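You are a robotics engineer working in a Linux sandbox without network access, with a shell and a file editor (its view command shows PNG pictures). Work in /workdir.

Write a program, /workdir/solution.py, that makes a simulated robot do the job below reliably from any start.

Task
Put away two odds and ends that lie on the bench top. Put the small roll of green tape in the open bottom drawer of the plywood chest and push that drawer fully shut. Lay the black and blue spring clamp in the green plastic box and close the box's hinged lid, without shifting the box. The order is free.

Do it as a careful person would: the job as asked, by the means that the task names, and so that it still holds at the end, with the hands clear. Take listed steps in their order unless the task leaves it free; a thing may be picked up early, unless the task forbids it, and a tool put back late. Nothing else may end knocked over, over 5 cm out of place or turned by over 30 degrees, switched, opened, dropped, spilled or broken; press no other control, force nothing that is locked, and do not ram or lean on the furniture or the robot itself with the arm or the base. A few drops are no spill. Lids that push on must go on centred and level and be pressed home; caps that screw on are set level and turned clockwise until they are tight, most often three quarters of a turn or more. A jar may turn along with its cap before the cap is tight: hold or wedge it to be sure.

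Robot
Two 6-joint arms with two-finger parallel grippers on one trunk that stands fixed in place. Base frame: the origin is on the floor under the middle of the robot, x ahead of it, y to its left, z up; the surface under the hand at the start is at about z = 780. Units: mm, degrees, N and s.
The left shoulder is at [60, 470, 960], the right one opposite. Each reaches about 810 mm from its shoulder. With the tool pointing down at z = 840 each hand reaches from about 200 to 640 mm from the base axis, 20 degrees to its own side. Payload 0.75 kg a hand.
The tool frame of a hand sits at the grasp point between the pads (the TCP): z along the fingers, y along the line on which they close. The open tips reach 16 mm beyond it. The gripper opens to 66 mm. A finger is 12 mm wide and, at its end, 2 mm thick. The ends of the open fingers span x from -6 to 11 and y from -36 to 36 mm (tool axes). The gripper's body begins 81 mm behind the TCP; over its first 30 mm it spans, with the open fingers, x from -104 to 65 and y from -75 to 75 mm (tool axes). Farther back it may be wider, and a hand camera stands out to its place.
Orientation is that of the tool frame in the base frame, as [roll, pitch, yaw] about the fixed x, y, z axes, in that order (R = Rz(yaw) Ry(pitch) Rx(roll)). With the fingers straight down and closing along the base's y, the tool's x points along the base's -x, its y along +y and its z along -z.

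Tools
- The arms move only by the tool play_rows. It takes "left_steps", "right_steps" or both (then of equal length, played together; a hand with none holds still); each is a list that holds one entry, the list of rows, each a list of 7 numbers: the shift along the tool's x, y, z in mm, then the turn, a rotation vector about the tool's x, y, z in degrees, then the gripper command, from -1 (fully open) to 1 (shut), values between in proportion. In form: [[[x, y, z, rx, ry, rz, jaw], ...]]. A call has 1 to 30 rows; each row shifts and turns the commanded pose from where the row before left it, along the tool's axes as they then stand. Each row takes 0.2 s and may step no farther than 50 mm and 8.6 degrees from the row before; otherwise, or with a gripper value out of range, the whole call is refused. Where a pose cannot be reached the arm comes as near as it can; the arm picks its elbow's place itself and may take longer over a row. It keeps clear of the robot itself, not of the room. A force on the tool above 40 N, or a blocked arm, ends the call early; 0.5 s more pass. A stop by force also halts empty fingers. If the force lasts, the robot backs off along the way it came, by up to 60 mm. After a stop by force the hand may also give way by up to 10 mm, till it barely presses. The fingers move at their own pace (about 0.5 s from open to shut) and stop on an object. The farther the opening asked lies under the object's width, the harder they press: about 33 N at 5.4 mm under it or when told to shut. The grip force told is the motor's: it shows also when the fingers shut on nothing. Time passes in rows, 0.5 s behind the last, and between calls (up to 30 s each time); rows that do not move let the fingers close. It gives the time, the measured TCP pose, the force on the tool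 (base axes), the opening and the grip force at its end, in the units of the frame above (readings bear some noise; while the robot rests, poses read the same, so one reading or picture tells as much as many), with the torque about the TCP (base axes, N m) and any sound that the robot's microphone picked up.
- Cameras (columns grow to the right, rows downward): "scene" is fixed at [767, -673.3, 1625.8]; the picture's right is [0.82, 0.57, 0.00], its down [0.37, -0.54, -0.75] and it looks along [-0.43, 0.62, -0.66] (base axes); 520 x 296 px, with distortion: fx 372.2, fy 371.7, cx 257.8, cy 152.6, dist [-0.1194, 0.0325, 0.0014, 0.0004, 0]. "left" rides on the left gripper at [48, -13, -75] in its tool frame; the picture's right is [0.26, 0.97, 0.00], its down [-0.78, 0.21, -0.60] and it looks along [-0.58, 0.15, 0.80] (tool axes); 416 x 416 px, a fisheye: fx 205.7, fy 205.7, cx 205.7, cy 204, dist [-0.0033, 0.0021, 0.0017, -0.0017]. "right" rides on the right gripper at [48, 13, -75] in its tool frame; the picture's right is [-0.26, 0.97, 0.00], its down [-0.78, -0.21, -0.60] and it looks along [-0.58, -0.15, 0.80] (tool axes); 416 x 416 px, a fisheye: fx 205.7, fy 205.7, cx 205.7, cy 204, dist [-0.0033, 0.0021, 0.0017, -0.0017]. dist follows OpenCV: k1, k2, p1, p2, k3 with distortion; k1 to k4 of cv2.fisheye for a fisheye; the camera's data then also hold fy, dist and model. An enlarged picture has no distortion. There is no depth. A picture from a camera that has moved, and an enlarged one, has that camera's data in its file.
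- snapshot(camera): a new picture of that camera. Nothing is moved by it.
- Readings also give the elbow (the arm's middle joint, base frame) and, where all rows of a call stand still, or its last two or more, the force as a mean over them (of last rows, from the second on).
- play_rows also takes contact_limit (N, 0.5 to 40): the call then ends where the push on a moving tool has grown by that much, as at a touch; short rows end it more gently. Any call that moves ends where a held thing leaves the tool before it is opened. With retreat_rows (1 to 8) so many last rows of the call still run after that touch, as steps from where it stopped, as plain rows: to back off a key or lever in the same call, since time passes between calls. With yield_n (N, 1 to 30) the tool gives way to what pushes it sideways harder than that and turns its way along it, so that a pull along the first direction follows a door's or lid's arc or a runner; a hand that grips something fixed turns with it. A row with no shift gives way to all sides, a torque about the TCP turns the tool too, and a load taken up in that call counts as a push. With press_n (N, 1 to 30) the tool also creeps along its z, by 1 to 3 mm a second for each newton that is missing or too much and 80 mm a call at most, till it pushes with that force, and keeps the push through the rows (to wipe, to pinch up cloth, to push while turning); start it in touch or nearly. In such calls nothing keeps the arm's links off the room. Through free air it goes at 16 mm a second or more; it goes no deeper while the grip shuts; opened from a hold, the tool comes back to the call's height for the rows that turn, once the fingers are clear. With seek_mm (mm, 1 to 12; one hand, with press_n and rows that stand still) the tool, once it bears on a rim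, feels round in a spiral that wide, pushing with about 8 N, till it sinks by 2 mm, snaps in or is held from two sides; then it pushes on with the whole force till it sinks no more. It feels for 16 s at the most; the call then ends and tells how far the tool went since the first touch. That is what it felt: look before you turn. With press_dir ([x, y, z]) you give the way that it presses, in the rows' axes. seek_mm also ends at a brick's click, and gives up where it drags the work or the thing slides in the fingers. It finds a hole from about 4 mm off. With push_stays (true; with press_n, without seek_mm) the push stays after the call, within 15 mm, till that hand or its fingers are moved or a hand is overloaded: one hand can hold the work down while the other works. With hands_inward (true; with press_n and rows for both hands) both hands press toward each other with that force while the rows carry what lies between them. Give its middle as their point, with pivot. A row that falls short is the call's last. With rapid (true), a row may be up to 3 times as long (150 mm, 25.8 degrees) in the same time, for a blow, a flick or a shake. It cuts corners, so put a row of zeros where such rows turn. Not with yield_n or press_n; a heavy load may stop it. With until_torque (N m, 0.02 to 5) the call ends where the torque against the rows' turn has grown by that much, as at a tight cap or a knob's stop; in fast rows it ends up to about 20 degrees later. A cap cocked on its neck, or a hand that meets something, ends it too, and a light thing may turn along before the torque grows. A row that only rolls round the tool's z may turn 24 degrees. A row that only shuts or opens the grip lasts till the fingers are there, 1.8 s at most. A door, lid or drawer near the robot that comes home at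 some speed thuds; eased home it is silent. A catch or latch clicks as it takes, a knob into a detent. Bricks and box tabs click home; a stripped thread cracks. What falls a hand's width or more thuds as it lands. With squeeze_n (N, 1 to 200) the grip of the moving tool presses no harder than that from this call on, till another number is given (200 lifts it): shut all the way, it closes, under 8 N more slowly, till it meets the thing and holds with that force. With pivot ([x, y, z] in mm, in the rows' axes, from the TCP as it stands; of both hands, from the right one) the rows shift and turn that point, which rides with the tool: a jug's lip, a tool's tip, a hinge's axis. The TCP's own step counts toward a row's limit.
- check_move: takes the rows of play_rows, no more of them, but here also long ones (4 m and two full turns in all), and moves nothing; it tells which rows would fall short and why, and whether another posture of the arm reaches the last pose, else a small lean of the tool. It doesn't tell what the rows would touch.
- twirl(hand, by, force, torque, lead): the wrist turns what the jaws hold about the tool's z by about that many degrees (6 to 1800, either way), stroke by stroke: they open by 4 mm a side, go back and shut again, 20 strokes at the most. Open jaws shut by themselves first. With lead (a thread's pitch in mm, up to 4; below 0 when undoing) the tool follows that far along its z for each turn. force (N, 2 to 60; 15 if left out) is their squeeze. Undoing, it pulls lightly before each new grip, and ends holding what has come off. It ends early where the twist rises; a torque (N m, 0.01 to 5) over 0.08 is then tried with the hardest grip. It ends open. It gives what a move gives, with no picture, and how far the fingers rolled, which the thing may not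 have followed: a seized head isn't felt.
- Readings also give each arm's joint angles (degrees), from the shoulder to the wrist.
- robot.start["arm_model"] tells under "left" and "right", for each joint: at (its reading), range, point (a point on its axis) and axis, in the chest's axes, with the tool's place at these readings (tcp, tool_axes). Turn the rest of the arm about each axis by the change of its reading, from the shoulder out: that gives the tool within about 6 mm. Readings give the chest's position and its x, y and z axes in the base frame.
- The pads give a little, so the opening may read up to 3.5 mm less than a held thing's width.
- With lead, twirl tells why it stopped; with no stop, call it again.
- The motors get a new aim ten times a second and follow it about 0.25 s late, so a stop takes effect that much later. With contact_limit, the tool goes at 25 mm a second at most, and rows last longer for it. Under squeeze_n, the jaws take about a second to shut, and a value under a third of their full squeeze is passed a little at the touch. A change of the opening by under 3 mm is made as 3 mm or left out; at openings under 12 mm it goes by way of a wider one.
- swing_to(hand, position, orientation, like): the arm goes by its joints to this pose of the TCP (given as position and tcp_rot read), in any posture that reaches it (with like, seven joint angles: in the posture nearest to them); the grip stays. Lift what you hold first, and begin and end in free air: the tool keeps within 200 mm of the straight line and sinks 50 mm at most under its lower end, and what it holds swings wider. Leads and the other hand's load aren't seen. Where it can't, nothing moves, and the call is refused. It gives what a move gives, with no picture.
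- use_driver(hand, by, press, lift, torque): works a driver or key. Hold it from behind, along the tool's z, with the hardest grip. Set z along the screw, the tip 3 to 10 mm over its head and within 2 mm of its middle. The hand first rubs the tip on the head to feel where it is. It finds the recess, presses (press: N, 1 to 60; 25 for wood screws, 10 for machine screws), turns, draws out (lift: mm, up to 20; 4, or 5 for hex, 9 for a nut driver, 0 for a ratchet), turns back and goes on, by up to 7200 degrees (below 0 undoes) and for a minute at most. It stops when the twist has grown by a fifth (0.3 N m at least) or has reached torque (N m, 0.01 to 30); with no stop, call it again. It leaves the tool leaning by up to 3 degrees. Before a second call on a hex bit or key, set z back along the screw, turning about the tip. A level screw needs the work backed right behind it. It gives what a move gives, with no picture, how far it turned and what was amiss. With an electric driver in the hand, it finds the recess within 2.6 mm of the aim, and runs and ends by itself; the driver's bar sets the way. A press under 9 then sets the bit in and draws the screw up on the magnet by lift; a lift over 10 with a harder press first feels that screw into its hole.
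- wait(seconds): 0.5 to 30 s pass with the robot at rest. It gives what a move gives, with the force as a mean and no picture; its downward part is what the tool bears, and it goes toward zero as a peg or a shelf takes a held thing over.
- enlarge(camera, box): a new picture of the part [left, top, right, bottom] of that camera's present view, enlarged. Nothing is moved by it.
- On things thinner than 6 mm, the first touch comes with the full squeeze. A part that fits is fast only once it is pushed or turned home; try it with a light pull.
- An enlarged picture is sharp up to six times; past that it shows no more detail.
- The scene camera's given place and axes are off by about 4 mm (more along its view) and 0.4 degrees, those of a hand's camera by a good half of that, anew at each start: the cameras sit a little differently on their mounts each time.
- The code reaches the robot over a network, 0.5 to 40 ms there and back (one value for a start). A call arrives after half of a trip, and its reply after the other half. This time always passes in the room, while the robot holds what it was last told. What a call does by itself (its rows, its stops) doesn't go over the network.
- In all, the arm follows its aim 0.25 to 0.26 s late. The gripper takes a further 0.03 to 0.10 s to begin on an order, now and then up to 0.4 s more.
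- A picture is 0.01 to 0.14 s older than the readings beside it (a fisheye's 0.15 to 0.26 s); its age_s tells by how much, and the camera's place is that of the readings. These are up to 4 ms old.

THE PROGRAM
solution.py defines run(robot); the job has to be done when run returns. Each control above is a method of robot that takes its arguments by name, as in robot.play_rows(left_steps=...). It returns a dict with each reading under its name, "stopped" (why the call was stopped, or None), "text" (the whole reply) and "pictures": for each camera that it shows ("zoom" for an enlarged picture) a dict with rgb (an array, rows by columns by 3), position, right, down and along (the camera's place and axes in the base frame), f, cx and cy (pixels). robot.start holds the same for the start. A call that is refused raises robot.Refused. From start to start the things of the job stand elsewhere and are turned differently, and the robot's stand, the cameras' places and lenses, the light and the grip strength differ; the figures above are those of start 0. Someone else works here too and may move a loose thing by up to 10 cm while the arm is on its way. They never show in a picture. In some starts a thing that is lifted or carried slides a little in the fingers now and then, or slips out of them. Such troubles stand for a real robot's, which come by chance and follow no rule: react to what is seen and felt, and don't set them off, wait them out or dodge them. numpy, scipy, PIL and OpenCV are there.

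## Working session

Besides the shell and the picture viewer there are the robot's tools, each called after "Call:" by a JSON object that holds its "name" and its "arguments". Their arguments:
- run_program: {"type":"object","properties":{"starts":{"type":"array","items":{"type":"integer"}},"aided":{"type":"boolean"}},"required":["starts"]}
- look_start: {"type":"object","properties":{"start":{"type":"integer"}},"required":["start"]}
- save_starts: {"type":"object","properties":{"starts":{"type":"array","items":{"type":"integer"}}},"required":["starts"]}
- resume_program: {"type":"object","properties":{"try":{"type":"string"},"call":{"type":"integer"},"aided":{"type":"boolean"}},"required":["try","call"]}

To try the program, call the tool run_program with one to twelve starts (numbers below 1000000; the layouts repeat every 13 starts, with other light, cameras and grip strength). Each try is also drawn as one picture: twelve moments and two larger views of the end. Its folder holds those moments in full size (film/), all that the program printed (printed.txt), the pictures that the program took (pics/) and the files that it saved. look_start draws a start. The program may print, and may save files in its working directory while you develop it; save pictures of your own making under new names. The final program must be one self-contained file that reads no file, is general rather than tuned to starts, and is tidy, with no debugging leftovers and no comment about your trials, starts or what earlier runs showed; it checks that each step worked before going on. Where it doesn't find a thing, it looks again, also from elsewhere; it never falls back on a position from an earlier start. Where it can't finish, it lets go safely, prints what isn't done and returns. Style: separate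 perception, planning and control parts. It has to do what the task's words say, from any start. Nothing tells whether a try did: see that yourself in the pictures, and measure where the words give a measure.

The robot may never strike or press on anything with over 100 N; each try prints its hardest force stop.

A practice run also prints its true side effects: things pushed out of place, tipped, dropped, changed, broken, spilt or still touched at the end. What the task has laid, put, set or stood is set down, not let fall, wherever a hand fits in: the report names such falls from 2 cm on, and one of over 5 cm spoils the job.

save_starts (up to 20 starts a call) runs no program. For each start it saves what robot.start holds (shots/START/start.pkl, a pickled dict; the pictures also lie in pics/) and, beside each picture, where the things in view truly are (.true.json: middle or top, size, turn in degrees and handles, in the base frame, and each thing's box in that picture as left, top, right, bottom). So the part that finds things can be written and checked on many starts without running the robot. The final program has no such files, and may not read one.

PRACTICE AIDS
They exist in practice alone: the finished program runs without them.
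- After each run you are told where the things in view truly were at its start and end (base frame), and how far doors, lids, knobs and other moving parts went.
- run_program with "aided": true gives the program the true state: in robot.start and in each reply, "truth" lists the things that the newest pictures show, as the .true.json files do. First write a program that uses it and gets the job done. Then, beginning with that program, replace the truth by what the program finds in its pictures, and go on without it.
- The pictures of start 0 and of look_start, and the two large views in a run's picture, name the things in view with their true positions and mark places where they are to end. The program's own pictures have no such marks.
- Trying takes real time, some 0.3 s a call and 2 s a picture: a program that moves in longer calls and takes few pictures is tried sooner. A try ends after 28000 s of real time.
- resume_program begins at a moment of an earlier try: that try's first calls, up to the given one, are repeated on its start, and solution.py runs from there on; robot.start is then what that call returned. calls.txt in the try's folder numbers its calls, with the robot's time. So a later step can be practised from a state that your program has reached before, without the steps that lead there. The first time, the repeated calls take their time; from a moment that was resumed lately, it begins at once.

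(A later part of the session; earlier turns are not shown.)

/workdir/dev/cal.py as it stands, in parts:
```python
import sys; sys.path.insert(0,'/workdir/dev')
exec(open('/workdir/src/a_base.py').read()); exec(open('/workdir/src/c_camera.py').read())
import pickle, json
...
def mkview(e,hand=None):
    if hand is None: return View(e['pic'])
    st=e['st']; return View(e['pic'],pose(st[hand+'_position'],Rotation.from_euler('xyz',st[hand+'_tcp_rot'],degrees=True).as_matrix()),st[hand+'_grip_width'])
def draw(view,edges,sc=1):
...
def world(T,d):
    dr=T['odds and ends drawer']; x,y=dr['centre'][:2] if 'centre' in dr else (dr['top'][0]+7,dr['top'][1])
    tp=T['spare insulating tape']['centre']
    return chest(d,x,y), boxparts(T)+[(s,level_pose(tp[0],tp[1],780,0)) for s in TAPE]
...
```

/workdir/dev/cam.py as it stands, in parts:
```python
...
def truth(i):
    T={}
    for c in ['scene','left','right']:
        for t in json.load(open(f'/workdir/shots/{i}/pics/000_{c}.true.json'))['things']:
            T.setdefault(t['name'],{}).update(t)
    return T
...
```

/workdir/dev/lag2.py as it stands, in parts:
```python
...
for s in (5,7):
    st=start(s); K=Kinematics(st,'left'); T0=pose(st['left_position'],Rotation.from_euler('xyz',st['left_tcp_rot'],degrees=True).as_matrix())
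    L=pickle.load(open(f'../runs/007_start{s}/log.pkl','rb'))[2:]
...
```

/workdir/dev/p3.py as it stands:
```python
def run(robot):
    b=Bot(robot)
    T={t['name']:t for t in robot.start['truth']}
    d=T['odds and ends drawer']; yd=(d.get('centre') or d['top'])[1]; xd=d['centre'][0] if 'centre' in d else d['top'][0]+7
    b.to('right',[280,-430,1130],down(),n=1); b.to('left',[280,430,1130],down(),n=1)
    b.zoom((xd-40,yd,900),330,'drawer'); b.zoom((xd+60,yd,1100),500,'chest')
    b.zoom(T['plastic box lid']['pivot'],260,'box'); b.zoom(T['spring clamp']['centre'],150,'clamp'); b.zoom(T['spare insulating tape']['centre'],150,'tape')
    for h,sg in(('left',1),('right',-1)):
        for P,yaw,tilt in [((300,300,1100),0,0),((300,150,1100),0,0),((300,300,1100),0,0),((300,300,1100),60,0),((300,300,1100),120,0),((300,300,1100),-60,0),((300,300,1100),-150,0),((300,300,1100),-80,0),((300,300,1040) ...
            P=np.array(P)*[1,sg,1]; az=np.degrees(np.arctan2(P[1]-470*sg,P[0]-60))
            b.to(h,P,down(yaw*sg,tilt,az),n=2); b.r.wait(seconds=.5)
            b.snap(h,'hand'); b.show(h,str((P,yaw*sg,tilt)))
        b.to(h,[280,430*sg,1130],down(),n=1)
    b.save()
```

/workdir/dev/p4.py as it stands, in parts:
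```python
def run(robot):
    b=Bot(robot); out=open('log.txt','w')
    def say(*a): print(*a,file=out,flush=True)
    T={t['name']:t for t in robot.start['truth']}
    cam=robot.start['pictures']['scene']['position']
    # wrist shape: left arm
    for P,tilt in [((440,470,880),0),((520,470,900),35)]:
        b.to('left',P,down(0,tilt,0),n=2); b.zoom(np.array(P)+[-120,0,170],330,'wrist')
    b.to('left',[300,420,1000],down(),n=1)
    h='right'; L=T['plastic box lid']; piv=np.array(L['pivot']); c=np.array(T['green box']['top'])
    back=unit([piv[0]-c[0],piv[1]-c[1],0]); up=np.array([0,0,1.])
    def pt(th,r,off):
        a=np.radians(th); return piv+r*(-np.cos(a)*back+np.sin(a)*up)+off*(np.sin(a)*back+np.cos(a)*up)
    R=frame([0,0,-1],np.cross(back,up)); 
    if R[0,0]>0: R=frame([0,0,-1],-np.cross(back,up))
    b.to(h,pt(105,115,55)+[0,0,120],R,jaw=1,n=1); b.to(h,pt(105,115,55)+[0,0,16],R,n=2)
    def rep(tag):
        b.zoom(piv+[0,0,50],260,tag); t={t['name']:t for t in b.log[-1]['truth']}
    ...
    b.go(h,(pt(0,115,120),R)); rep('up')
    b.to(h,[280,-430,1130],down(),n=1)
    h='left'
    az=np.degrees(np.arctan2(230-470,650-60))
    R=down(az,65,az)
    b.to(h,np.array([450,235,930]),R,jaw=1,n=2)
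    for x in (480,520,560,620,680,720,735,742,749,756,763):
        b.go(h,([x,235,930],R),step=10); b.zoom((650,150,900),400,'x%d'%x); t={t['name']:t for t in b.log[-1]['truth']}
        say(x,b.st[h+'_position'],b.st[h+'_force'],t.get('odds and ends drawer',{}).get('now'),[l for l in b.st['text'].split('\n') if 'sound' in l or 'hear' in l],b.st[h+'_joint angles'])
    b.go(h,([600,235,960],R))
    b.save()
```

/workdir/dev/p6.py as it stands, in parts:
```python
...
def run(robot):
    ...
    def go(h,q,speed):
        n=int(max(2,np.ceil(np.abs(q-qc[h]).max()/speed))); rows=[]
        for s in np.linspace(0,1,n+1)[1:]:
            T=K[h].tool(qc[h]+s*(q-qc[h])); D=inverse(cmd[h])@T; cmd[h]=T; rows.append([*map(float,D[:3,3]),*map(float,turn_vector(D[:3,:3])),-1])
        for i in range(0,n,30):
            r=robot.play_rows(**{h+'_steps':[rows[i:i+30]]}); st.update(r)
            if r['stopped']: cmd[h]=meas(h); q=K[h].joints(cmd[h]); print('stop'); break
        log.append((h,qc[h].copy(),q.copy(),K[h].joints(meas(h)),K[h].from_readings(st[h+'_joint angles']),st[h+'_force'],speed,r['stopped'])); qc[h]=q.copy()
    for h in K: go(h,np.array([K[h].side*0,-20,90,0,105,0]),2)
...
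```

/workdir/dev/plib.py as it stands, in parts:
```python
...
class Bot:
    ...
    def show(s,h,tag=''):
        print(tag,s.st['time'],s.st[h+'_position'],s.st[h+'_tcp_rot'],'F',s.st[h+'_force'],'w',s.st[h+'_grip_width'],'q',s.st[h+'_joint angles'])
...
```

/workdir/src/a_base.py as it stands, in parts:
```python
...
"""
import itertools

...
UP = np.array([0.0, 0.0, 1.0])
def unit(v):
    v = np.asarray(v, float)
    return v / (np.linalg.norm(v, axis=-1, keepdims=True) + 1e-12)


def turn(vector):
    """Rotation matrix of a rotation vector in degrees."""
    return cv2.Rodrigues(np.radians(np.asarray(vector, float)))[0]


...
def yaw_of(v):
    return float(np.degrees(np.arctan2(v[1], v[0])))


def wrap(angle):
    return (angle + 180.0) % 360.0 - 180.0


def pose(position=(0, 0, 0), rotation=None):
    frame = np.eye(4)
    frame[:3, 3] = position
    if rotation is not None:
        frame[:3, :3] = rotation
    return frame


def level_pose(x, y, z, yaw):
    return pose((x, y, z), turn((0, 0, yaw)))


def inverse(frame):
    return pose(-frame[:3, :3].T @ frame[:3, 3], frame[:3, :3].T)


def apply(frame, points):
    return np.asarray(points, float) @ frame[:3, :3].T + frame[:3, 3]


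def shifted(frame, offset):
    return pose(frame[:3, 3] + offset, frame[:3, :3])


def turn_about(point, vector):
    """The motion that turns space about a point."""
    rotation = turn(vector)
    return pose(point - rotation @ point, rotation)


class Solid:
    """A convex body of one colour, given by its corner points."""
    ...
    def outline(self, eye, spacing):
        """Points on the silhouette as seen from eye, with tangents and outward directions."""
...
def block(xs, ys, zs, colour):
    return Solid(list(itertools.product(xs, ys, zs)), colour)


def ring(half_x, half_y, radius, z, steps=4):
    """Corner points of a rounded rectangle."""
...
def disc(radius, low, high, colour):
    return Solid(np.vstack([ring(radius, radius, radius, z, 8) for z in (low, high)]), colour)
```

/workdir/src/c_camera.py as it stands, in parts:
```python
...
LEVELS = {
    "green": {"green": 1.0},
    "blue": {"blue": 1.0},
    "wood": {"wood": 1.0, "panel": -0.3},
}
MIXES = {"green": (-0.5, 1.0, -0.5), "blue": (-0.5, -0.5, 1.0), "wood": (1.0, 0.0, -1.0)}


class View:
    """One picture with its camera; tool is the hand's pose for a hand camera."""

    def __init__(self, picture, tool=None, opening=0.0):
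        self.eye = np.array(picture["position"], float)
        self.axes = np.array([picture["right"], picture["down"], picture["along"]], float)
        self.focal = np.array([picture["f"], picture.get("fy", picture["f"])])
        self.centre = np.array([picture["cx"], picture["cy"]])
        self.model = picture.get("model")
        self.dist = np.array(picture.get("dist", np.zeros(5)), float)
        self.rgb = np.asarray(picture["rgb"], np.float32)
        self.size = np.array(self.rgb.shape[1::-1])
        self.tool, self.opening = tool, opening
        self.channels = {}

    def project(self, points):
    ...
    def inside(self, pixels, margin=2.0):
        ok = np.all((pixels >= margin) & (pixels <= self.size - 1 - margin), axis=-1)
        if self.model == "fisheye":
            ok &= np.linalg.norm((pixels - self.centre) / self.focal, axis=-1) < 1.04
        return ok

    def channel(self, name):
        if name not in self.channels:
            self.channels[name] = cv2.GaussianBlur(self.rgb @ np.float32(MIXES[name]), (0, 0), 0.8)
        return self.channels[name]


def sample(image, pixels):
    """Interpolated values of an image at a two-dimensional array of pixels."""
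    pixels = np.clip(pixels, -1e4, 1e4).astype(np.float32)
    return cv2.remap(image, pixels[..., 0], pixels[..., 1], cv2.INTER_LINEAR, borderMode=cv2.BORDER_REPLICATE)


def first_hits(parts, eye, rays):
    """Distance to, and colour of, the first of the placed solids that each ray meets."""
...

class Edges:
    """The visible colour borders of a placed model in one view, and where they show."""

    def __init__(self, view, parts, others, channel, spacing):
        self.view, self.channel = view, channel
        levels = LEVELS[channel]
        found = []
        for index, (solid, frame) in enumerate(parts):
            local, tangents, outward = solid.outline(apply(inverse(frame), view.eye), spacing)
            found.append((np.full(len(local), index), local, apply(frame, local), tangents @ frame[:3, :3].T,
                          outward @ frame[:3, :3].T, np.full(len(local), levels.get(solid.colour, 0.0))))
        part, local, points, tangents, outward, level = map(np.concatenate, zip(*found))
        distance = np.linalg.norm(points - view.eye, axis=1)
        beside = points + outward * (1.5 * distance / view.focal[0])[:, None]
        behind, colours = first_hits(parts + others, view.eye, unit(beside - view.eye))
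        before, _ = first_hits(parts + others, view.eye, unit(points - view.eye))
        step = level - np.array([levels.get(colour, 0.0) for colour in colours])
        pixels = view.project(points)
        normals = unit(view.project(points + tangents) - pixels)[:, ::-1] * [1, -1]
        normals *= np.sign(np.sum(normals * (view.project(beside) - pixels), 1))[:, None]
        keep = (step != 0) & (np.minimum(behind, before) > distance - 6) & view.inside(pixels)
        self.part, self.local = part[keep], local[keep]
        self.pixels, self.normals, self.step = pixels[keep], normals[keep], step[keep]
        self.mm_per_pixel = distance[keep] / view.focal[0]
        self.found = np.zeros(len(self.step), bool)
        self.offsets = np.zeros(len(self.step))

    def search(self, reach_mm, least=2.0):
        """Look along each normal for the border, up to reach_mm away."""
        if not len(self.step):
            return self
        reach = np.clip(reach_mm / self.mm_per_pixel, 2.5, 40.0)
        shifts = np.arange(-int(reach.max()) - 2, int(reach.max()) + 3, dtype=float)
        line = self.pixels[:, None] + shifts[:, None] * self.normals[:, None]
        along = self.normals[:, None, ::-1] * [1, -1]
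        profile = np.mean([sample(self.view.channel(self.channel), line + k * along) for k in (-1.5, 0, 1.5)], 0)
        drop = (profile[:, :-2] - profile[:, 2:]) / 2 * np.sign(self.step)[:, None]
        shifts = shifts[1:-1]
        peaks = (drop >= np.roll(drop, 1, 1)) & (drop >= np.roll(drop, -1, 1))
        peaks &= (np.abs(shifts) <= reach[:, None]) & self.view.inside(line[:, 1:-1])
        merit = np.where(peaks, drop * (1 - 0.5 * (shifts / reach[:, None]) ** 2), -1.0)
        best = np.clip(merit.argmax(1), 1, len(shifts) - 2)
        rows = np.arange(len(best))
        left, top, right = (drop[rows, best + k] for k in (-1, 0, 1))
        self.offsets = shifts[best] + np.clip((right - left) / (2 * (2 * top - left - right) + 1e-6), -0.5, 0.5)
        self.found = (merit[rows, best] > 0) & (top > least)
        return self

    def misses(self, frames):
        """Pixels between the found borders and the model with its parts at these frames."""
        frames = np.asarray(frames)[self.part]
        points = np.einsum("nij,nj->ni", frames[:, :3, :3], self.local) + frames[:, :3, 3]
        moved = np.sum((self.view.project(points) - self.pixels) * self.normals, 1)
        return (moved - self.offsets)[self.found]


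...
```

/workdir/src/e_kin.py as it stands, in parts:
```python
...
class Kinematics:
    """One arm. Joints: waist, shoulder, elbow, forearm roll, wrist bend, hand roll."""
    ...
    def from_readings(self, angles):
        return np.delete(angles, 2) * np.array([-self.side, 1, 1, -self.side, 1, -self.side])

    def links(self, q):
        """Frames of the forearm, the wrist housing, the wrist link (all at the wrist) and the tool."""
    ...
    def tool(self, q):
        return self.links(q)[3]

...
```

```bash
cd /workdir
cat > src/b_models.py <<'E'
# --------------------------------------------------------------------------
# Models of the things and of the robot
# --------------------------------------------------------------------------

BENCH_Z = 780.0

# Tape and clamp: origin on their underside; the clamp's under its pivot, x toward its jaws.
TAPE_RADIUS, TAPE_HEIGHT = 31.0, 19.0
CLAMP_MIDDLE = np.array([-8.0, 0.0, 0.0])
CLAMP_HANDLE, CLAMP_JAW = np.array([-61.5, 38.5, 16.0]), np.array([57.0, 0.0, 16.0])

# Box: origin under its middle, y toward the hinge. The lid's frame sits on the hinge.
BOX_FLOOR, HINGE, LID_LENGTH, LID_DEPTH = 4.0, (0.0, 71.0, 44.0), 141.0, 27.0

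# Chest: origin on the bench under the middle of its face, x into it.
# The drawer's frame lies farther out by the opening.
DRAWER_FLOOR, DRAWER_INNER_FRONT, DRAWER_INNER_HALF, DRAWER_TOP = 26.0, 26.0, 117.0, 203.0


def bar(start, end, half_width, low, high, colour):
    """A level bar with rounded ends between two points."""
    start, end = np.append(start, 0.0), np.append(end, 0.0)
    half = np.linalg.norm(end - start) / 2
    corners = np.vstack([ring(half - inset, half_width - inset, 0.7 * (half_width - inset), z, 2)
                         for z, inset in ((low, 2), (low + 3, 0), (high - 3, 0), (high, 2))])
    return Solid(apply(level_pose(*(start + end) / 2, yaw_of(end - start)), corners), colour)


TAPE = [disc(TAPE_RADIUS, 0, TAPE_HEIGHT, "green"), disc(20.5, TAPE_HEIGHT - 0.1, TAPE_HEIGHT + 0.1, "cream")]
CLAMP = [bar((47, 0), (67, 0), 7.5, 1, 22, "blue")]
CLAMP += [bar((-83, side * 40.5), (-40, side * 36.5), 5.5, 0, 23, "blue") for side in (1, -1)]
CLAMP += [bar((a, side * b), (c, side * d), 5.5, 3, 20, "dark") for side in (1, -1)
          for a, b, c, d in ((-72, 35, -15, 23), (-20, 24, 42, 19), (38, 20, 60, 10))]
BOX = Solid(np.vstack([ring(100, 64, 19, 0), ring(102.5, 66.5, 21, 4), ring(104.5, 68.5, 22, 42)]), "green")
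LID = Solid(np.vstack([ring(104.5, 68.5, 22, 0), ring(104.5, 68.5, 22, 17), ring(96, 60, 15, LID_DEPTH)])
            + [0, -72, 0], "green")
DRAWER = [block((0, 13), (-130.5, 130.5), (15, DRAWER_TOP), "panel"), block((13, 300), (-130.5, 130.5), (15.5, 190), "wood")]
CARCASS = [block((0.5, 13), (-130.5, 130.5), (212, 501), "panel"), block((1.5, 340), (-149, 149), (0, 521.5), "wood")]


def lid_frame(box, angle):
    return box @ pose(HINGE, turn((-angle, 0, 0)))


def drawer_frame(chest, opening):
    return chest @ pose((-opening, 0, 0))


def placed_parts(name, frame, joint):
    """The solids of a thing with their frames; joint is the lid's angle or the drawer's opening."""
    if name == "box":
        return [(BOX, frame), (LID, lid_frame(frame, joint))]
    if name == "chest":
        return [(s, drawer_frame(frame, joint)) for s in DRAWER] + [(s, frame) for s in CARCASS]
    return [(solid, frame) for solid in (TAPE if name == "tape" else CLAMP)]


# Boxes round the forearm, the wrist housing, the wrist link and the hand, in their frames.
LINK_BOXES = [
    [((-300, -100), (-21, 21), (-21, 21))],
    [((-100, -55), (-45, 45), (-23, 23)), ((-55, 14), (-30, 30), (-22, 22))],
    [((-14, 82), (-35, 35), (-22, 22))],
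    [((-24, 30), (-76, 76), (-100, -73)), ((-45, 24), (-23, 23), (-135, -100)),
     ((-115, -66), (-23, 23), (-138, -98)), ((-66, -45), (-15, 15), (-135, -108)), ((30, 63), (-24, 24), (-90, -66))],
]
# Cross-sections of a finger: z, extent along x, extent outward from the pad.
FINGER_SECTIONS = [(16, (-6, 9), (0, 2.5)), (-15, (-15, 18), (1.5, 15)), (-45, (-26, 28), (3, 25)), (-73, (-24, 24), (4, 26))]
TIP = np.array([1.0, 0.0, 16.0])
FULL_OPENING = 66.0
LINK_SOLIDS = [[block(*bounds, "dark") for bounds in boxes] for boxes in LINK_BOXES]


def finger_corners(opening, side):
    return np.array([[(x, side * (opening / 2 + y), z) for x in xs for y in ys] for z, xs, ys in FINGER_SECTIONS], float)


E
python3 - <<'E'
import re
s=open('/workdir/src/c_camera.py').read()
a=s.index('class View:'); 
s=s.replace('''    """One picture with its camera; tool is the hand's pose for a hand camera."""

    def __init__(self, picture, tool=None, opening=0.0):
''','''    """One picture with its camera; postures holds each arm's joint readings and opening."""

    def __init__(self, camera, picture, postures):
        self.camera, self.postures = camera, postures
''').replace('''        self.tool, self.opening = tool, opening
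''','')
a=s.index('    def channel(self, name):'); b=s.index('def sample(')
s=s[:a]+'''    def channel(self, name, blur=0.8):
        if (name, blur) not in self.channels:
            self.channels[name, blur] = cv2.GaussianBlur(self.rgb @ np.float32(MIXES[name]), (0, 0), blur)
        return self.channels[name, blur]

    def blobs(self, colour, least):
        """Middles and pixel counts of the patches in which green or blue clearly leads."""
        rgb = cv2.GaussianBlur(self.rgb, (0, 0), 0.7)
        index = 1 if colour == "green" else 2
        lead = (rgb[..., index] - np.delete(rgb, index, 2).max(2)) / (rgb.max(2) + 25.0)
        _, _, stats, middles = cv2.connectedComponentsWithStats((lead > least).astype(np.uint8))
        return middles[1:], stats[1:, cv2.CC_STAT_AREA]


'''+s[b:]
a=s.index('class Edges:')
s=s[:a]+'''class Edges:
    """The visible colour borders of a placed model in one view, and where they show."""

    def __init__(self, view, parts, others, channel, spacing):
        self.view, self.channel = view, channel
        levels = LEVELS[channel]
        found = []
        for index, (solid, frame) in enumerate(parts):
            if solid.colour != "dark":
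                local, tangents, outward = solid.outline(apply(inverse(frame), view.eye), spacing)
                found.append((np.full(len(local), index), local, apply(frame, local), tangents @ frame[:3, :3].T,
                              outward @ frame[:3, :3].T, np.full(len(local), levels.get(solid.colour, 0.0))))
        part, local, points, tangents, outward, level = map(np.concatenate, zip(*found))
        distance = np.linalg.norm(points - view.eye, axis=1)
        beside = points + outward * (1.5 * distance / view.focal[0])[:, None]
        behind, colours = first_hits(parts + others, view.eye, unit(beside - view.eye))
        before, _ = first_hits(parts + others, view.eye, unit(points - view.eye))
        step = level - np.array([levels.get(colour, 0.0) for colour in colours])
        pixels = view.project(points)
        normals = unit(view.project(points + tangents) - pixels)[:, ::-1] * [1, -1]
        normals *= (np.sign(np.sum(normals * (view.project(beside) - pixels), 1)) * np.sign(step))[:, None]
        keep = (step != 0) & (np.minimum(behind, before) > distance - 6) & view.inside(pixels)
        self.share_in_view = keep.sum() / max(1, (step != 0).sum())
        self.part, self.local, self.points = part[keep], local[keep], points[keep]
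        self.pixels, self.normals, self.strong = pixels[keep], normals[keep], np.abs(step[keep]) > 0.5
        self.mm_per_pixel = distance[keep] / view.focal[0]
        self.noise = np.hypot(0.6, 0.7 / self.mm_per_pixel)
        self.found = np.zeros(len(self.part), bool)
        self.offsets = np.zeros(len(self.part))

    def __len__(self):
        return len(self.part)

    def contrast(self, pixels, blur):
        """For each row of trial pixels, the summed evidence (up to 1 a point) of the borders."""
        image = self.view.channel(self.channel, blur)
        drop = sample(image, pixels - 1.5 * blur * self.normals) - sample(image, pixels + 1.5 * blur * self.normals)
        return np.sum(np.tanh(drop / FULL_CONTRAST[self.channel]) * self.view.inside(pixels), -1)

    def search(self, reach):
        """Look along each normal for the border, up to reach times the point's noise away."""
        reach = reach * self.noise
        shifts = np.arange(-int(reach.max()) - 3, int(reach.max()) + 4, dtype=float)
        line = self.pixels[:, None] + shifts[:, None] * self.normals[:, None]
        along = self.normals[:, None, ::-1] * [1, -1]
        profile = np.mean([sample(self.view.channel(self.channel), line + k * along) for k in (-1.2, 0, 1.2)], 0)
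        drop, shifts = (profile[:, :-2] - profile[:, 2:]) / 2, shifts[1:-1]
        peaks = (drop >= np.roll(drop, 1, 1)) & (drop >= np.roll(drop, -1, 1))
        peaks &= (np.abs(shifts) <= reach[:, None]) & self.view.inside(line[:, 1:-1])
        merit = np.where(peaks, drop * (1 - 0.5 * (shifts / reach[:, None]) ** 2), -1.0)
        best = np.clip(merit.argmax(1), 1, len(shifts) - 2)
        rows = np.arange(len(best))
        left, top, right = (drop[rows, best + k] for k in (-1, 0, 1))
        self.offsets = shifts[best] + np.clip((right - left) / (2 * (2 * top - left - right) + 1e-6), -0.5, 0.5)
        self.found = (merit[rows, best] > 0) & (top > 2.5)

    def shown_at(self, frames):
        """The pixels of the border points with the model's parts at these frames."""
        frames = np.asarray(frames)[self.part]
        return self.view.project(np.einsum("nij,nj->ni", frames[:, :3, :3], self.local) + frames[:, :3, 3])

    def misses(self, pixels):
        """How far, in units of noise, such pixels lie from the borders found."""
        return (np.sum((pixels - self.pixels) * self.normals, -1) - self.offsets) / self.noise

    def support(self):
        """The share of the clear borders that show where the model has them."""
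        met = self.found & (np.abs(self.offsets) < 1.8 * self.noise)
        return (met & self.strong).sum() / max(1, self.strong.sum())


'''
s=s.replace('''"wood": (1.0, 0.0, -1.0)}
''','''"wood": (1.0, 0.0, -1.0)}
FULL_CONTRAST = {"green": 25.0, "blue": 25.0, "wood": 45.0}
''')
open('/workdir/src/c_camera.py','w').write(s)
E
cat > src/f_world.py <<'E'
# --------------------------------------------------------------------------
# Perception: one estimate of the things' places and of the robot's own errors
# --------------------------------------------------------------------------

HANDS = ("left", "right")
THINGS = {"chest": ("wood", 10.0), "box": ("green", 7.0), "tape": ("green", 5.0), "clamp": ("blue", 3.0)}
# Spreads of a thing's values: shift along x, y, z, turn about x, y, z, and its joint.
SPREADS = {
    "chest": (15, 15, 0, 0, 0, 3, 10),
    "box": (15, 15, 0, 0, 0, 7, 7),
    "tape": (12, 12, 0, 0, 0, 0, 0),
    "clamp": (10, 10, 0, 0, 0, 6, 0),
}
ERROR_SPREADS = {
    "bench": (2.5,),
    "scene": (4, 4, 5, 0.4, 0.4, 0.4),
    "left": (1.4, 1.4, 1.8, 2.6, 2.6, 2.2, 1.5, 1.5, 1.5, 0.2, 0.2, 0.2),
    "right": (1.4, 1.4, 1.8, 2.6, 2.6, 2.2, 1.5, 1.5, 1.5, 0.2, 0.2, 0.2),
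}
JOINT_DRIFT = (0.08, 0.12, 0.15, 0.15, 0.15, 0.1)
GOOD_SUPPORT = 0.5


class World:
    """A Kalman filter over the things' poses, the cameras' errors and the joints' offsets."""

    def __init__(self, kinematics):
        self.kinematics = kinematics
        blocks = {**ERROR_SPREADS, **{name: np.zeros(7) for name in THINGS}}
        ends = np.cumsum([len(spread) for spread in blocks.values()])
        self.index = {name: np.arange(end - len(spread), end) for (name, spread), end in zip(blocks.items(), ends)}
        self.mean = np.zeros(ends[-1])
        self.cov = np.diag(np.concatenate(list(blocks.values())) ** 2)
        self.base = {}
        self.random = np.random.default_rng(0)

    def copy(self):
        twin = copy.copy(self)
        twin.mean, twin.cov, twin.base = self.mean.copy(), self.cov.copy(), dict(self.base)
        return twin

    def adopt(self, other):
        self.mean, self.cov, self.base = other.mean, other.cov, other.base

    def knows(self, name):
        return name in self.base

    def forget(self, name):
        self.base.pop(name, None)

    def put(self, name, frame, joint=0.0, spread=None):
        """Start the estimate of a thing afresh."""
        index = self.index[name]
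        self.base[name] = shifted(frame, (BENCH_Z - self.bench) * UP)
        self.mean[index] = [0, 0, 0, 0, 0, 0, joint]
        self.cov[index, :] = self.cov[:, index] = 0.0
        self.cov[index, index] = np.square(SPREADS[name] if spread is None else spread)

    def set_joint(self, name, value, spread):
        i = self.index[name][6]
        self.cov[i, :] = self.cov[:, i] = 0.0
        self.mean[i], self.cov[i, i] = value, spread ** 2

    @property
    def bench(self):
        return BENCH_Z + self.mean[self.index["bench"][0]]

    def offsets(self, hand):
        """What to add to an arm's joint readings to get its true joints."""
        return self.mean[self.index[hand][:6]]

    def frame(self, name, state=None):
        state = self.mean if state is None else state
        values = state[self.index[name]]
        return shifted(self.base[name] @ pose(values[:3], turn(values[3:6])), state[self.index["bench"][0]] * UP)

    def joint(self, name, state=None):
        return (self.mean if state is None else state)[self.index[name][6]]

    def as_seen(self, view, state=None):
        """The motion that takes true places to where the view's given camera shows them."""
        values = (self.mean if state is None else state)[self.index[view.camera]]
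        if view.camera == "scene":
            return pose(values[:3]) @ turn_about(view.eye, values[3:])
        joints = view.postures[view.camera][0]
        read, true = self.kinematics[view.camera].tool([joints, joints + values[:6]])
        return read @ inverse(true @ pose(values[6:9], turn(values[9:])))

    def on_level(self, view, pixels, z):
        """The true places at height z that the pixels show."""
        back = inverse(self.as_seen(view))
        eye, rays = apply(back, view.eye), view.rays(pixels) @ back[:3, :3].T
        return eye + rays * (z - eye[2]) / np.minimum(rays[..., 2:], -1e-3)

    def seen_parts(self, name, motion, state=None):
        return placed_parts(name, motion @ self.frame(name, state), self.joint(name, state))

    def robot_parts(self, view, motion):
        """The parts of the arms that may hide things in this view."""
        parts = []
        for hand, (joints, opening) in view.postures.items():
            frames = [motion @ frame for frame in self.kinematics[hand].links(joints + self.offsets(hand))]
            fingers = [Solid(finger_corners(opening, side).reshape(-1, 3), "dark") for side in (1, -1)]
            parts += [(solid, frames[3]) for solid in fingers]
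            if hand == view.camera:
                parts.append((LINK_SOLIDS[3][0], frames[3]))
            else:
                parts += [(solid, frame) for solids, frame in zip(LINK_SOLIDS, frames) for solid in solids]
        return parts

    def edges(self, view, names, state=None):
        """The borders that the named things should show, for those that are in view."""
        motion = self.as_seen(view, state)
        parts = {name: self.seen_parts(name, motion, state) for name in self.base}
        robot = self.robot_parts(view, motion)
        edges = {}
        for name in names:
            hiding = [n for n in parts if n != name and not self.contains(n, name)]
            edges[name] = Edges(view, parts[name], robot + [p for n in hiding for p in parts[n]], *THINGS[name])
        return {name: e for name, e in edges.items() if len(e) >= 12}

    def contains(self, holder, name):
        """Whether the tape or clamp lies within the drawer or the box."""
        if name not in ("tape", "clamp") or holder not in ("box", "chest"):
            return False
        x, y, _ = apply(inverse(self.frame(holder)), self.frame(name)[:3, 3])
        if holder == "box":
            return abs(x) < 100 and abs(y) < 65
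        return x > DRAWER_INNER_FRONT - self.joint(holder) and abs(y) < DRAWER_INNER_HALF

    def observe(self, view, names=None):
        """Take in a picture. Gives each thing's support; things that don't show are left as they were."""
        names = [name for name in names or THINGS if self.knows(name)]
        if view.camera != "scene":
            joints = self.index[view.camera][:6]
            self.cov[joints, joints] += np.square(JOINT_DRIFT)
        for name in names:
            if name != "chest":
                flat = self.index[name][:2]
                self.cov[flat, flat] += 0.7 ** 2
        supports = {}
        while names:
            mean, cov, support = self._fit(view, names)
            supports.update(support)
            if all(share >= GOOD_SUPPORT for share in support.values()):
                self.mean, self.cov = mean, cov
                break
            names = sorted(support, key=support.get)[1:]
        return supports

    def _linearise(self, view, edges, state, active):
        """The border points' pixels and their slopes with respect to the active values."""
        def pixels(values):
            motion = self.as_seen(view, values)
            return np.vstack([e.shown_at([frame for _, frame in self.seen_parts(name, motion, values)])
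                              for name, e in edges.items()])
        now = pixels(state)
        steps = 0.01 * np.eye(len(state))[active]
        return now, np.stack([pixels(state + step) - now for step in steps], -1) / 0.01

    def _fit(self, view, names):
        active = np.concatenate([self.index[n] for n in ["bench", view.camera, *names]])
        active = active[np.diag(self.cov)[active] > 0]
        prior = self.cov[np.ix_(active, active)]
        stiffness = np.linalg.inv(prior)
        state, step, normal = self.mean.copy(), np.zeros(len(active)), stiffness
        for reach in (None, 8, 5, 3, 3):
            edges = self.edges(view, names, state)
            if not edges:
                return self.mean, self.cov, {}
            pixels, slopes = self._linearise(view, edges, state, active)
            cuts = np.cumsum([len(e) for e in edges.values()])[:-1]
            if reach is None:
                step = self._rough_step(list(edges.values()), cuts, pixels, slopes, prior)
            else:
                for e in edges.values():
                    e.search(reach)
                misses = np.concatenate([e.misses(e.pixels) for e in edges.values()])
                rows = np.vstack([np.einsum("ni,nik->nk", e.normals, s) / e.noise[:, None]
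                                  for e, s in zip(edges.values(), np.split(slopes, cuts))])
                trust = np.concatenate([e.found * min(0.5, 25 / len(e)) for e in edges.values()])
                last = step
                for _ in range(6):
                    now = misses + rows @ (step - last)
                    weights = trust / (1 + (now / (0.7 * reach)) ** 2) ** 2
                    normal = rows.T @ (rows * weights[:, None]) + stiffness
                    step = step - np.linalg.solve(normal, rows.T @ (weights * now) + stiffness @ step)
            gain = self.cov[:, active] @ stiffness
            state = self.mean + gain @ step
        cov = self.cov - gain @ (prior - np.linalg.inv(normal)) @ gain.T
        return state, (cov + cov.T) / 2, {name: e.support() for name, e in edges.items()}

    def _rough_step(self, edges, cuts, pixels, slopes, prior):
        """The likely change of the values that best lays the borders on the picture, found by sampling."""
        root = np.linalg.cholesky(prior)
        slopes = slopes @ root
        doubt = np.percentile(np.linalg.norm(slopes, axis=(1, 2)), 80)
        best = np.zeros(len(prior))
        shape = np.eye(len(prior))
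        while doubt > 2.5:
            draws = best + 1.2 * self.random.standard_normal((700, len(prior))) @ shape.T
            draws[0] = best
            trials = np.split(pixels + np.einsum("nik,dk->dni", slopes, draws), cuts, axis=1)
            blur = float(np.clip(round(doubt / 3), 1, 5))
            merit = sum(e.contrast(t, blur) / np.sqrt(len(e)) for e, t in zip(edges, trials))
            best = draws[merit.argmax()]
            doubt, shape = 0.6 * doubt, 0.6 * shape
        return root @ best


# --------------------------------------------------------------------------
# Perception: finding things anew
# --------------------------------------------------------------------------

def in_work_area(points):
    return (points[..., 0] > 150) & (points[..., 0] < 900) & (np.abs(points[..., 1]) < 750)


def colour_patches(world, view, colour, least, z):
    """Places and areas (mm2, as they face the camera) of the colour's patches on the bench."""
    middles, counts = view.blobs(colour, least)
    places = world.on_level(view, middles, world.bench + z)
    areas = counts * (np.linalg.norm(places - view.eye, axis=-1) / view.focal[0]) ** 2
    near = in_work_area(places)
    return places[near], areas[near]


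def slide_search(world, view, name, frame, joint, half_span, step):
    """The evidence for, and the frame of, the best level shift of a model."""
    motion = world.as_seen(view)
    edges = Edges(view, placed_parts(name, motion @ frame, joint), [], THINGS[name][0], 1.5 * THINGS[name][1])
    if len(edges) < 12:
        return -np.inf, frame
    xs, ys = (np.arange(-half, half + 1, step) for half in half_span)
    shifts = np.array([(x, y, 0.0) for x in xs for y in ys])
    blur = float(np.clip(round(0.5 * step / np.median(edges.mm_per_pixel)), 1, 5))
    merit = edges.contrast(view.project(edges.points + (shifts @ motion[:3, :3].T)[:, None]), blur)
    return merit.max() / np.sqrt(len(edges)), shifted(frame, shifts[merit.argmax()])


def guess_chest(world, view):
    for y, yaw in itertools.product(range(-400, 401, 200), (-16, -8, 0, 8, 16)):
        yield *slide_search(world, view, "chest", level_pose(780, y, world.bench, yaw), 250, (144, 108), 12), 250


def guess_box(world, view):
    places, areas = colour_patches(world, view, "green", 0.1, 50)
    for place, yaw, lid in itertools.product(places[areas > 5000], range(0, 360, 15), (100, 0)):
        if lid or yaw < 180:
            frame = level_pose(*place[:2], world.bench, yaw) @ pose((0, -0.3 * lid, 0))
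            yield *slide_search(world, view, "box", frame, lid, (90, 90), 10), lid


def guess_tape(world, view):
    places, areas = colour_patches(world, view, "green", 0.08, 12)
    for place in places[(areas > 300) & (areas < 6000)]:
        yield *slide_search(world, view, "tape", level_pose(*place[:2], world.bench, 0), 0, (28, 28), 4), 0


def guess_clamp(world, view):
    places, areas = colour_patches(world, view, "blue", 0.14, CLAMP_JAW[2])
    pads = [CLAMP_JAW, CLAMP_HANDLE, CLAMP_HANDLE * [1, -1, 1]]
    for a, b in itertools.permutations(places[(areas > 60) & (areas < 2000)][:14], 2):
        for c, d in itertools.combinations(pads, 2):
            if abs(np.linalg.norm(a - b) / np.linalg.norm(c - d) - 1) < 0.22:
                frame = level_pose(*(a + b)[:2] / 2, world.bench, yaw_of(a - b) - yaw_of(c - d))
                yield *slide_search(world, view, "clamp", frame @ pose(-(c + d) / 2 * [1, 1, 0]), 0, (12, 12), 4), 0


GUESSERS = {"chest": guess_chest, "box": guess_box, "tape": guess_tape, "clamp": guess_clamp}


def find(world, view, name):
    """Search a picture for a thing and enter it in the world; tells whether it was found."""
    best, least = None, 0.6
    for _, frame, joint in sorted(GUESSERS[name](world, view), key=lambda guess: -guess[0])[:4]:
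        trial = world.copy()
        trial.put(name, frame, joint)
        support = trial.observe(view, [name]).get(name, 0.0)
        if support > least:
            edges = trial.edges(view, [name]).get(name)
            if edges and edges.share_in_view > (0.2 if name == "chest" else 0.45):
                best, least = trial, support + 0.02
    if best:
        world.adopt(best)
    return best is not None


E
sed -i 's/^import itertools/import copy\nimport itertools/' src/a_base.py
cat > dev/env.py <<'E'
import sys, glob, pickle, json, time
sys.path.insert(0,'/workdir/dev')
for _f in sorted(glob.glob('/workdir/src/*.py')): exec(compile(open(_f).read(),_f,'exec'))
from cam import truth, start
np.set_printoptions(precision=1,suppress=True,linewidth=200)
def rpose(st,h): return pose(st[h+'_position'],Rotation.from_euler('xyz',st[h+'_tcp_rot'],degrees=True).as_matrix())
def mkview(cam,pic,st,K): return View(cam,pic,{h:(K[h].joints(rpose(st,h),K[h].from_readings(st[h+'_joint angles'])),st[h+'_grip_width']) for h in HANDS})
def true_frames(T):
    out={}
    if 'odds and ends drawer' in T:
        d=T['odds and ends drawer']; now=d.get('now',260); x,y=(d['centre'][0]+now-260,d['centre'][1]) if 'centre' in d else (d['top'][0]+7,d['top'][1])
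        out['chest']=(level_pose(x+95.2,y,780,0),now)
    if 'green box' in T and 'plastic box lid' in T: b=T['green box']; out['box']=(level_pose(*b['top'][:2],780,b['yaw']),T['plastic box lid']['now'])
    if 'spare insulating tape' in T: t=T['spare insulating tape']; out['tape']=(level_pose(*t['centre'][:2],t['centre'][2]-9,0),0)
    if 'spring clamp' in T: c=T['spring clamp']; out['clamp']=(level_pose(*c['centre'][:2],c['centre'][2]-12,c['yaw'])@pose((8,-22.5,0)),0)
    return out
def errs(w,TF):
    s=''
    for n,(F,j) in TF.items():
        if not w.knows(n): s+=f' {n}:NONE'; continue
        G=w.frame(n); d=G[:3,3]-F[:3,3]; s+=f' {n}:{d[0]:.0f},{d[1]:.0f}'
        if n!='tape': s+=f',{wrap(yaw_of(G[:3,0])-yaw_of(F[:3,0])):.1f}d'
        if n in('box','chest'): s+=f',j{w.joint(n)-j:.0f}'
    return s
def draw(w,view,sc=1):
    im=cv2.resize(view.rgb[:,:,::-1].astype(np.uint8),None,fx=sc,fy=sc,interpolation=cv2.INTER_CUBIC)
    for n,E in w.edges(view,list(w.base)).items():
        E.search(3)
        for p,o,f,nz in zip(E.pixels,E.offsets,E.found,E.noise):
            cv2.circle(im,tuple(int(round(a)) for a in (p+.5)*sc-.5),1 if sc>1 else 0,(0,0,255) if f and abs(o)<1.8*nz else (0,255,255),-1)
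    return im
def tile(ims,n,out='/workdir/dev/t.png'):
    H=max(i.shape[0] for i in ims); W=max(i.shape[1] for i in ims)
    ims=[cv2.copyMakeBorder(i,0,H-i.shape[0],0,W-i.shape[1],0) for i in ims]
    while len(ims)%n: ims.append(np.zeros_like(ims[0]))
    cv2.imwrite(out,np.vstack([np.hstack(ims[k:k+n]) for k in range(0,len(ims),n)]))
E
cat > dev/t1.py <<'E'
from env import *
for i in map(int,sys.argv[1:]):
    s=start(i); K={h:Kinematics(s,h) for h in HANDS}; w=World(K); TF=true_frames(truth(i)); t=time.time()
    v=mkview('scene',s['pictures']['scene'],s,K)
    for n in THINGS: find(w,v,n)
    t1=time.time()-t
    print(i,'scene',errs(w,TF),{k[:2]:round(float(x),2) for k,x in w.copy().observe(v).items()},round(t1,1))
    out=[]
    for h in HANDS: out.append({k[:2]:round(float(x),2) for k,x in w.observe(mkview(h,s['pictures'][h],s,K)).items()})
    print('   hands',errs(w,TF),out,round(time.time()-t-t1,1))
E
cd dev; export OMP_NUM_THREADS=1; python3 t1.py $(seq 0 19)
```

```text
0 scene  chest:-8,-9,0.3d,j2 box:-6,-11,-0.4d,j-0 tape:-10,-13 clamp:111,13,-179.1d {'ch': 0.82, 'bo': 0.87, 'ta': 0.62, 'cl': 0.71} 1.7
   hands  chest:-5,-5,0.4d,j1 box:-3,-8,-0.5d,j-0 tape:-8,-8 clamp:114,19,-179.2d [{'ch': 0.9, 'bo': 0.64, 'ta': 0.92, 'cl': 0.89}, {'bo': 0.9}] 0.9
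1 scene  chest:-27,2,-0.2d,j-28 box:-0,4,0.3d,j-2 tape:NONE clamp:-0,4,-0.4d {'ch': 0.73, 'bo': 0.75, 'cl': 0.96} 1.6
   hands  chest:-32,2,0.2d,j-26 box:-5,1,0.8d,j-1 tape:NONE clamp:-7,0,-0.3d [{'ch': 0.54, 'bo': 0.93, 'cl': 1.0}, {'ch': 0.8, 'bo': 0.93, 'cl': 0.95}] 0.9
2 scene  chest:-9,3,0.0d,j1 box:-7,-1,-0.3d,j0 tape:-12,5 clamp:-11,4,-0.4d {'ch': 0.67, 'bo': 0.96, 'ta': 0.65, 'cl': 0.92} 1.6
   hands  chest:-6,2,0.0d,j-0 box:-4,-2,-0.3d,j0 tape:-6,2 clamp:-6,1,0.1d [{'ch': 0.83, 'bo': 0.69, 'ta': 1.0, 'cl': 1.0}, {'bo': 0.8}] 0.8
3 scene  chest:NONE box:-3,-33,0.5d,j-1 tape:-7,-21 clamp:NONE {'bo': 0.95, 'ta': 0.79} 1.7
   hands  chest:NONE box:-2,-8,0.9d,j0 tape:-6,-6 clamp:NONE [{'ta': 1.0}, {'bo': 0.84, 'ta': 0.86}] 0.4
4 scene  chest:-0,8,0.5d,j1 box:2,3,-0.4d,j-3 tape:-3,4 clamp:-1,7,0.3d {'ch': 0.72, 'bo': 0.8, 'ta': 1.0, 'cl': 0.96} 1.6
   hands  chest:0,3,0.4d,j2 box:1,-1,0.6d,j-0 tape:-5,-0 clamp:-2,2,0.5d [{'ch': 0.67, 'bo': 0.89, 'ta': 0.97, 'cl': 0.8}, {'ch': 0.92, 'bo': 0.82, 'ta': 0.77, 'cl': 0.93}] 1.1
5 scene  chest:5,-14,0.4d,j3 box:4,-9,0.1d,j1 tape:4,-6 clamp:3,-6,-0.1d {'ch': 0.81, 'bo': 0.93, 'ta': 1.0, 'cl': 1.0} 1.6
   hands  chest:-0,-5,0.0d,j2 box:-4,-2,-0.1d,j1 tape:-1,-1 clamp:-2,0,-0.6d [{'ch': 0.85, 'bo': 0.66, 'ta': 1.0, 'cl': 0.96}, {'ch': 0.88, 'bo': 0.87, 'ta': 0.82, 'cl': 0.95}] 1.0
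6 scene  chest:-6,5,0.5d,j-0 box:-6,-2,1.0d,j-2 tape:-7,3 clamp:-7,2,-1.3d {'ch': 0.63, 'bo': 0.86, 'ta': 1.0, 'cl': 0.94} 1.7
   hands  chest:-2,5,0.3d,j0 box:-1,0,0.4d,j-0 tape:-5,3 clamp:-4,4,-0.2d [{'ch': 0.75, 'bo': 0.77, 'ta': 0.85, 'cl': 0.95}, {'ch': 0.95, 'bo': 0.79, 'ta': 0.68, 'cl': 0.9}] 1.1
7 scene  chest:3,-4,-0.1d,j-1 box:5,-8,0.7d,j0 tape:5,-4 clamp:3,-6,-2.0d {'ch': 0.66, 'bo': 0.95, 'ta': 0.86, 'cl': 0.99} 1.4
   hands  chest:2,-0,0.2d,j-1 box:4,-2,0.4d,j1 tape:3,-1 clamp:3,-2,-1.6d [{'ch': 0.78, 'bo': 0.69, 'ta': 1.0, 'cl': 0.95}, {'ch': 0.72, 'bo': 0.84, 'ta': 0.85, 'cl': 0.55}] 1.0
8 scene  chest:-34,11,0.5d,j-27 box:-2,6,-0.1d,j0 tape:-7,10 clamp:-8,10,-1.1d {'ch': 0.6, 'bo': 0.86, 'ta': 0.75, 'cl': 0.97} 1.6
   hands  chest:-33,8,0.6d,j-27 box:-1,3,0.3d,j1 tape:-6,7 clamp:-3,5,-0.0d [{'ch': 0.3, 'ta': 0.97}, {'ch': 0.19, 'bo': 0.85, 'ta': 0.93, 'cl': 0.95}] 1.2
9 scene  chest:-1,-6,-0.0d,j1 box:-7,-10,-0.2d,j-2 tape:-3,-4 clamp:-2,-3,-0.9d {'ch': 0.79, 'bo': 0.72, 'ta': 0.92, 'cl': 1.0} 1.7
   hands  chest:-1,-5,-0.2d,j1 box:-6,-5,-0.8d,j-1 tape:-2,-3 clamp:-2,-1,-0.7d [{'ch': 0.98, 'bo': 0.57, 'ta': 0.89, 'cl': 0.97}, {'ch': 0.0, 'bo': 0.85}] 0.9
10 scene  chest:-6,13,-0.4d,j2 box:-9,14,0.1d,j-1 tape:-10,20 clamp:-9,12,-0.8d {'ch': 0.62, 'bo': 0.87, 'ta': 0.7, 'cl': 0.87} 1.6
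   hands  chest:-6,12,-0.2d,j1 box:-8,11,-0.2d,j-0 tape:-9,14 clamp:-6,12,-0.1d [{'ch': 0.96, 'bo': 0.82, 'ta': 1.0, 'cl': 0.82}, {'ch': 0.6, 'bo': 0.91}] 0.8
11 scene  chest:-10,5,-0.1d,j4 box:-12,4,-0.3d,j-0 tape:-17,9 clamp:-16,7,0.4d {'ch': 0.66, 'bo': 0.95, 'ta': 0.71, 'cl': 0.95} 1.6
   hands  chest:-9,4,0.0d,j1 box:-8,4,-0.1d,j-0 tape:-12,7 clamp:-11,5,-0.2d [{'ch': 0.76, 'bo': 0.81, 'ta': 0.86, 'cl': 1.0}, {'bo': 0.57}] 0.8
12 scene  chest:-7,1,-0.7d,j1 box:-11,6,-0.3d,j1 tape:-6,5 clamp:-11,6,-2.4d {'ch': 0.6, 'bo': 0.9, 'ta': 0.97, 'cl': 0.86} 1.4
   hands  chest:-6,-1,-0.4d,j1 box:-9,-0,0.5d,j-0 tape:-7,1 clamp:-8,2,-1.7d [{'ch': 0.85, 'bo': 0.89, 'ta': 0.75, 'cl': 0.75}, {'ch': 1.0, 'bo': 0.93, 'ta': 0.58, 'cl': 0.74}] 0.9
13 scene  chest:-3,14,0.7d,j-4 box:NONE tape:2,12 clamp:2,12,1.6d {'ch': 0.86, 'ta': 0.96, 'cl': 0.93} 1.7
   hands  chest:-3,13,0.7d,j-3 box:NONE tape:-0,10 clamp:1,10,1.3d [{'ch': 0.77, 'ta': 0.93, 'cl': 1.0}, {'ch': 0.0, 'cl': 0.0}] 0.7
14 scene  chest:0,4,0.6d,j-0 box:5,11,-0.2d,j-0 tape:2,6 clamp:-0,8,-0.2d {'ch': 0.57, 'bo': 0.86, 'ta': 0.92, 'cl': 1.0} 1.5
   hands  chest:0,1,0.2d,j1 box:-0,3,0.3d,j-0 tape:-0,2 clamp:-1,3,-0.4d [{'ch': 0.83, 'bo': 0.96, 'ta': 0.86, 'cl': 0.98}, {'ch': 0.91, 'bo': 0.9, 'ta': 0.82, 'cl': 0.95}] 1.0
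15 scene  chest:-6,0,0.4d,j1 box:-5,-4,0.2d,j0 tape:-7,-2 clamp:-7,-1,-1.0d {'ch': 0.73, 'bo': 0.99, 'ta': 0.72, 'cl': 0.88} 1.4
   hands  chest:-3,-1,0.3d,j-0 box:-2,-4,0.2d,j0 tape:-4,-2 clamp:-3,-3,-0.1d [{'ch': 0.85, 'bo': 0.79, 'ta': 0.89, 'cl': 0.97}, {'bo': 0.91}] 0.8
16 scene  chest:NONE box:-10,-9,0.2d,j-0 tape:-9,-6 clamp:-9,-7,-0.1d {'bo': 0.9, 'ta': 1.0, 'cl': 0.97} 1.5
   hands  chest:NONE box:-7,-4,0.4d,j0 tape:-8,-3 clamp:-7,-3,0.5d [{'ta': 0.97, 'cl': 1.0}, {'bo': 0.83, 'ta': 0.72, 'cl': 0.74}] 0.6
17 scene  chest:-7,-15,0.1d,j4 box:-11,-21,0.7d,j-1 tape:-12,-17 clamp:NONE {'ch': 0.76, 'bo': 0.78, 'ta': 0.93} 1.4
   hands  chest:-5,-12,0.1d,j3 box:-9,-18,-0.1d,j-1 tape:-9,-13 clamp:NONE [{'ch': 0.84, 'bo': 0.79, 'ta': 0.96}, {'ch': 0.0, 'bo': 0.98}] 0.7
18 scene  chest:-6,3,-0.1d,j-0 box:-2,1,-0.4d,j0 tape:NONE clamp:-6,4,-0.3d {'ch': 0.84, 'bo': 0.97, 'cl': 0.97} 1.5
   hands  chest:-4,3,0.0d,j-0 box:-1,-1,-0.1d,j0 tape:NONE clamp:-3,3,-0.5d [{'ch': 0.88, 'bo': 0.67, 'cl': 0.96}, {'ch': 1.0, 'bo': 0.8, 'cl': 0.88}] 0.7
19 scene  chest:NONE box:-8,-10,-0.5d,j-1 tape:-8,-4 clamp:-9,-5,-1.0d {'bo': 0.68, 'ta': 1.0, 'cl': 1.0} 1.6
   hands  chest:NONE box:-2,-9,-0.2d,j-2 tape:-4,-3 clamp:-4,-4,-0.5d [{'bo': 0.77, 'ta': 0.86, 'cl': 0.93}, {'bo': 0.8}] 0.5
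```

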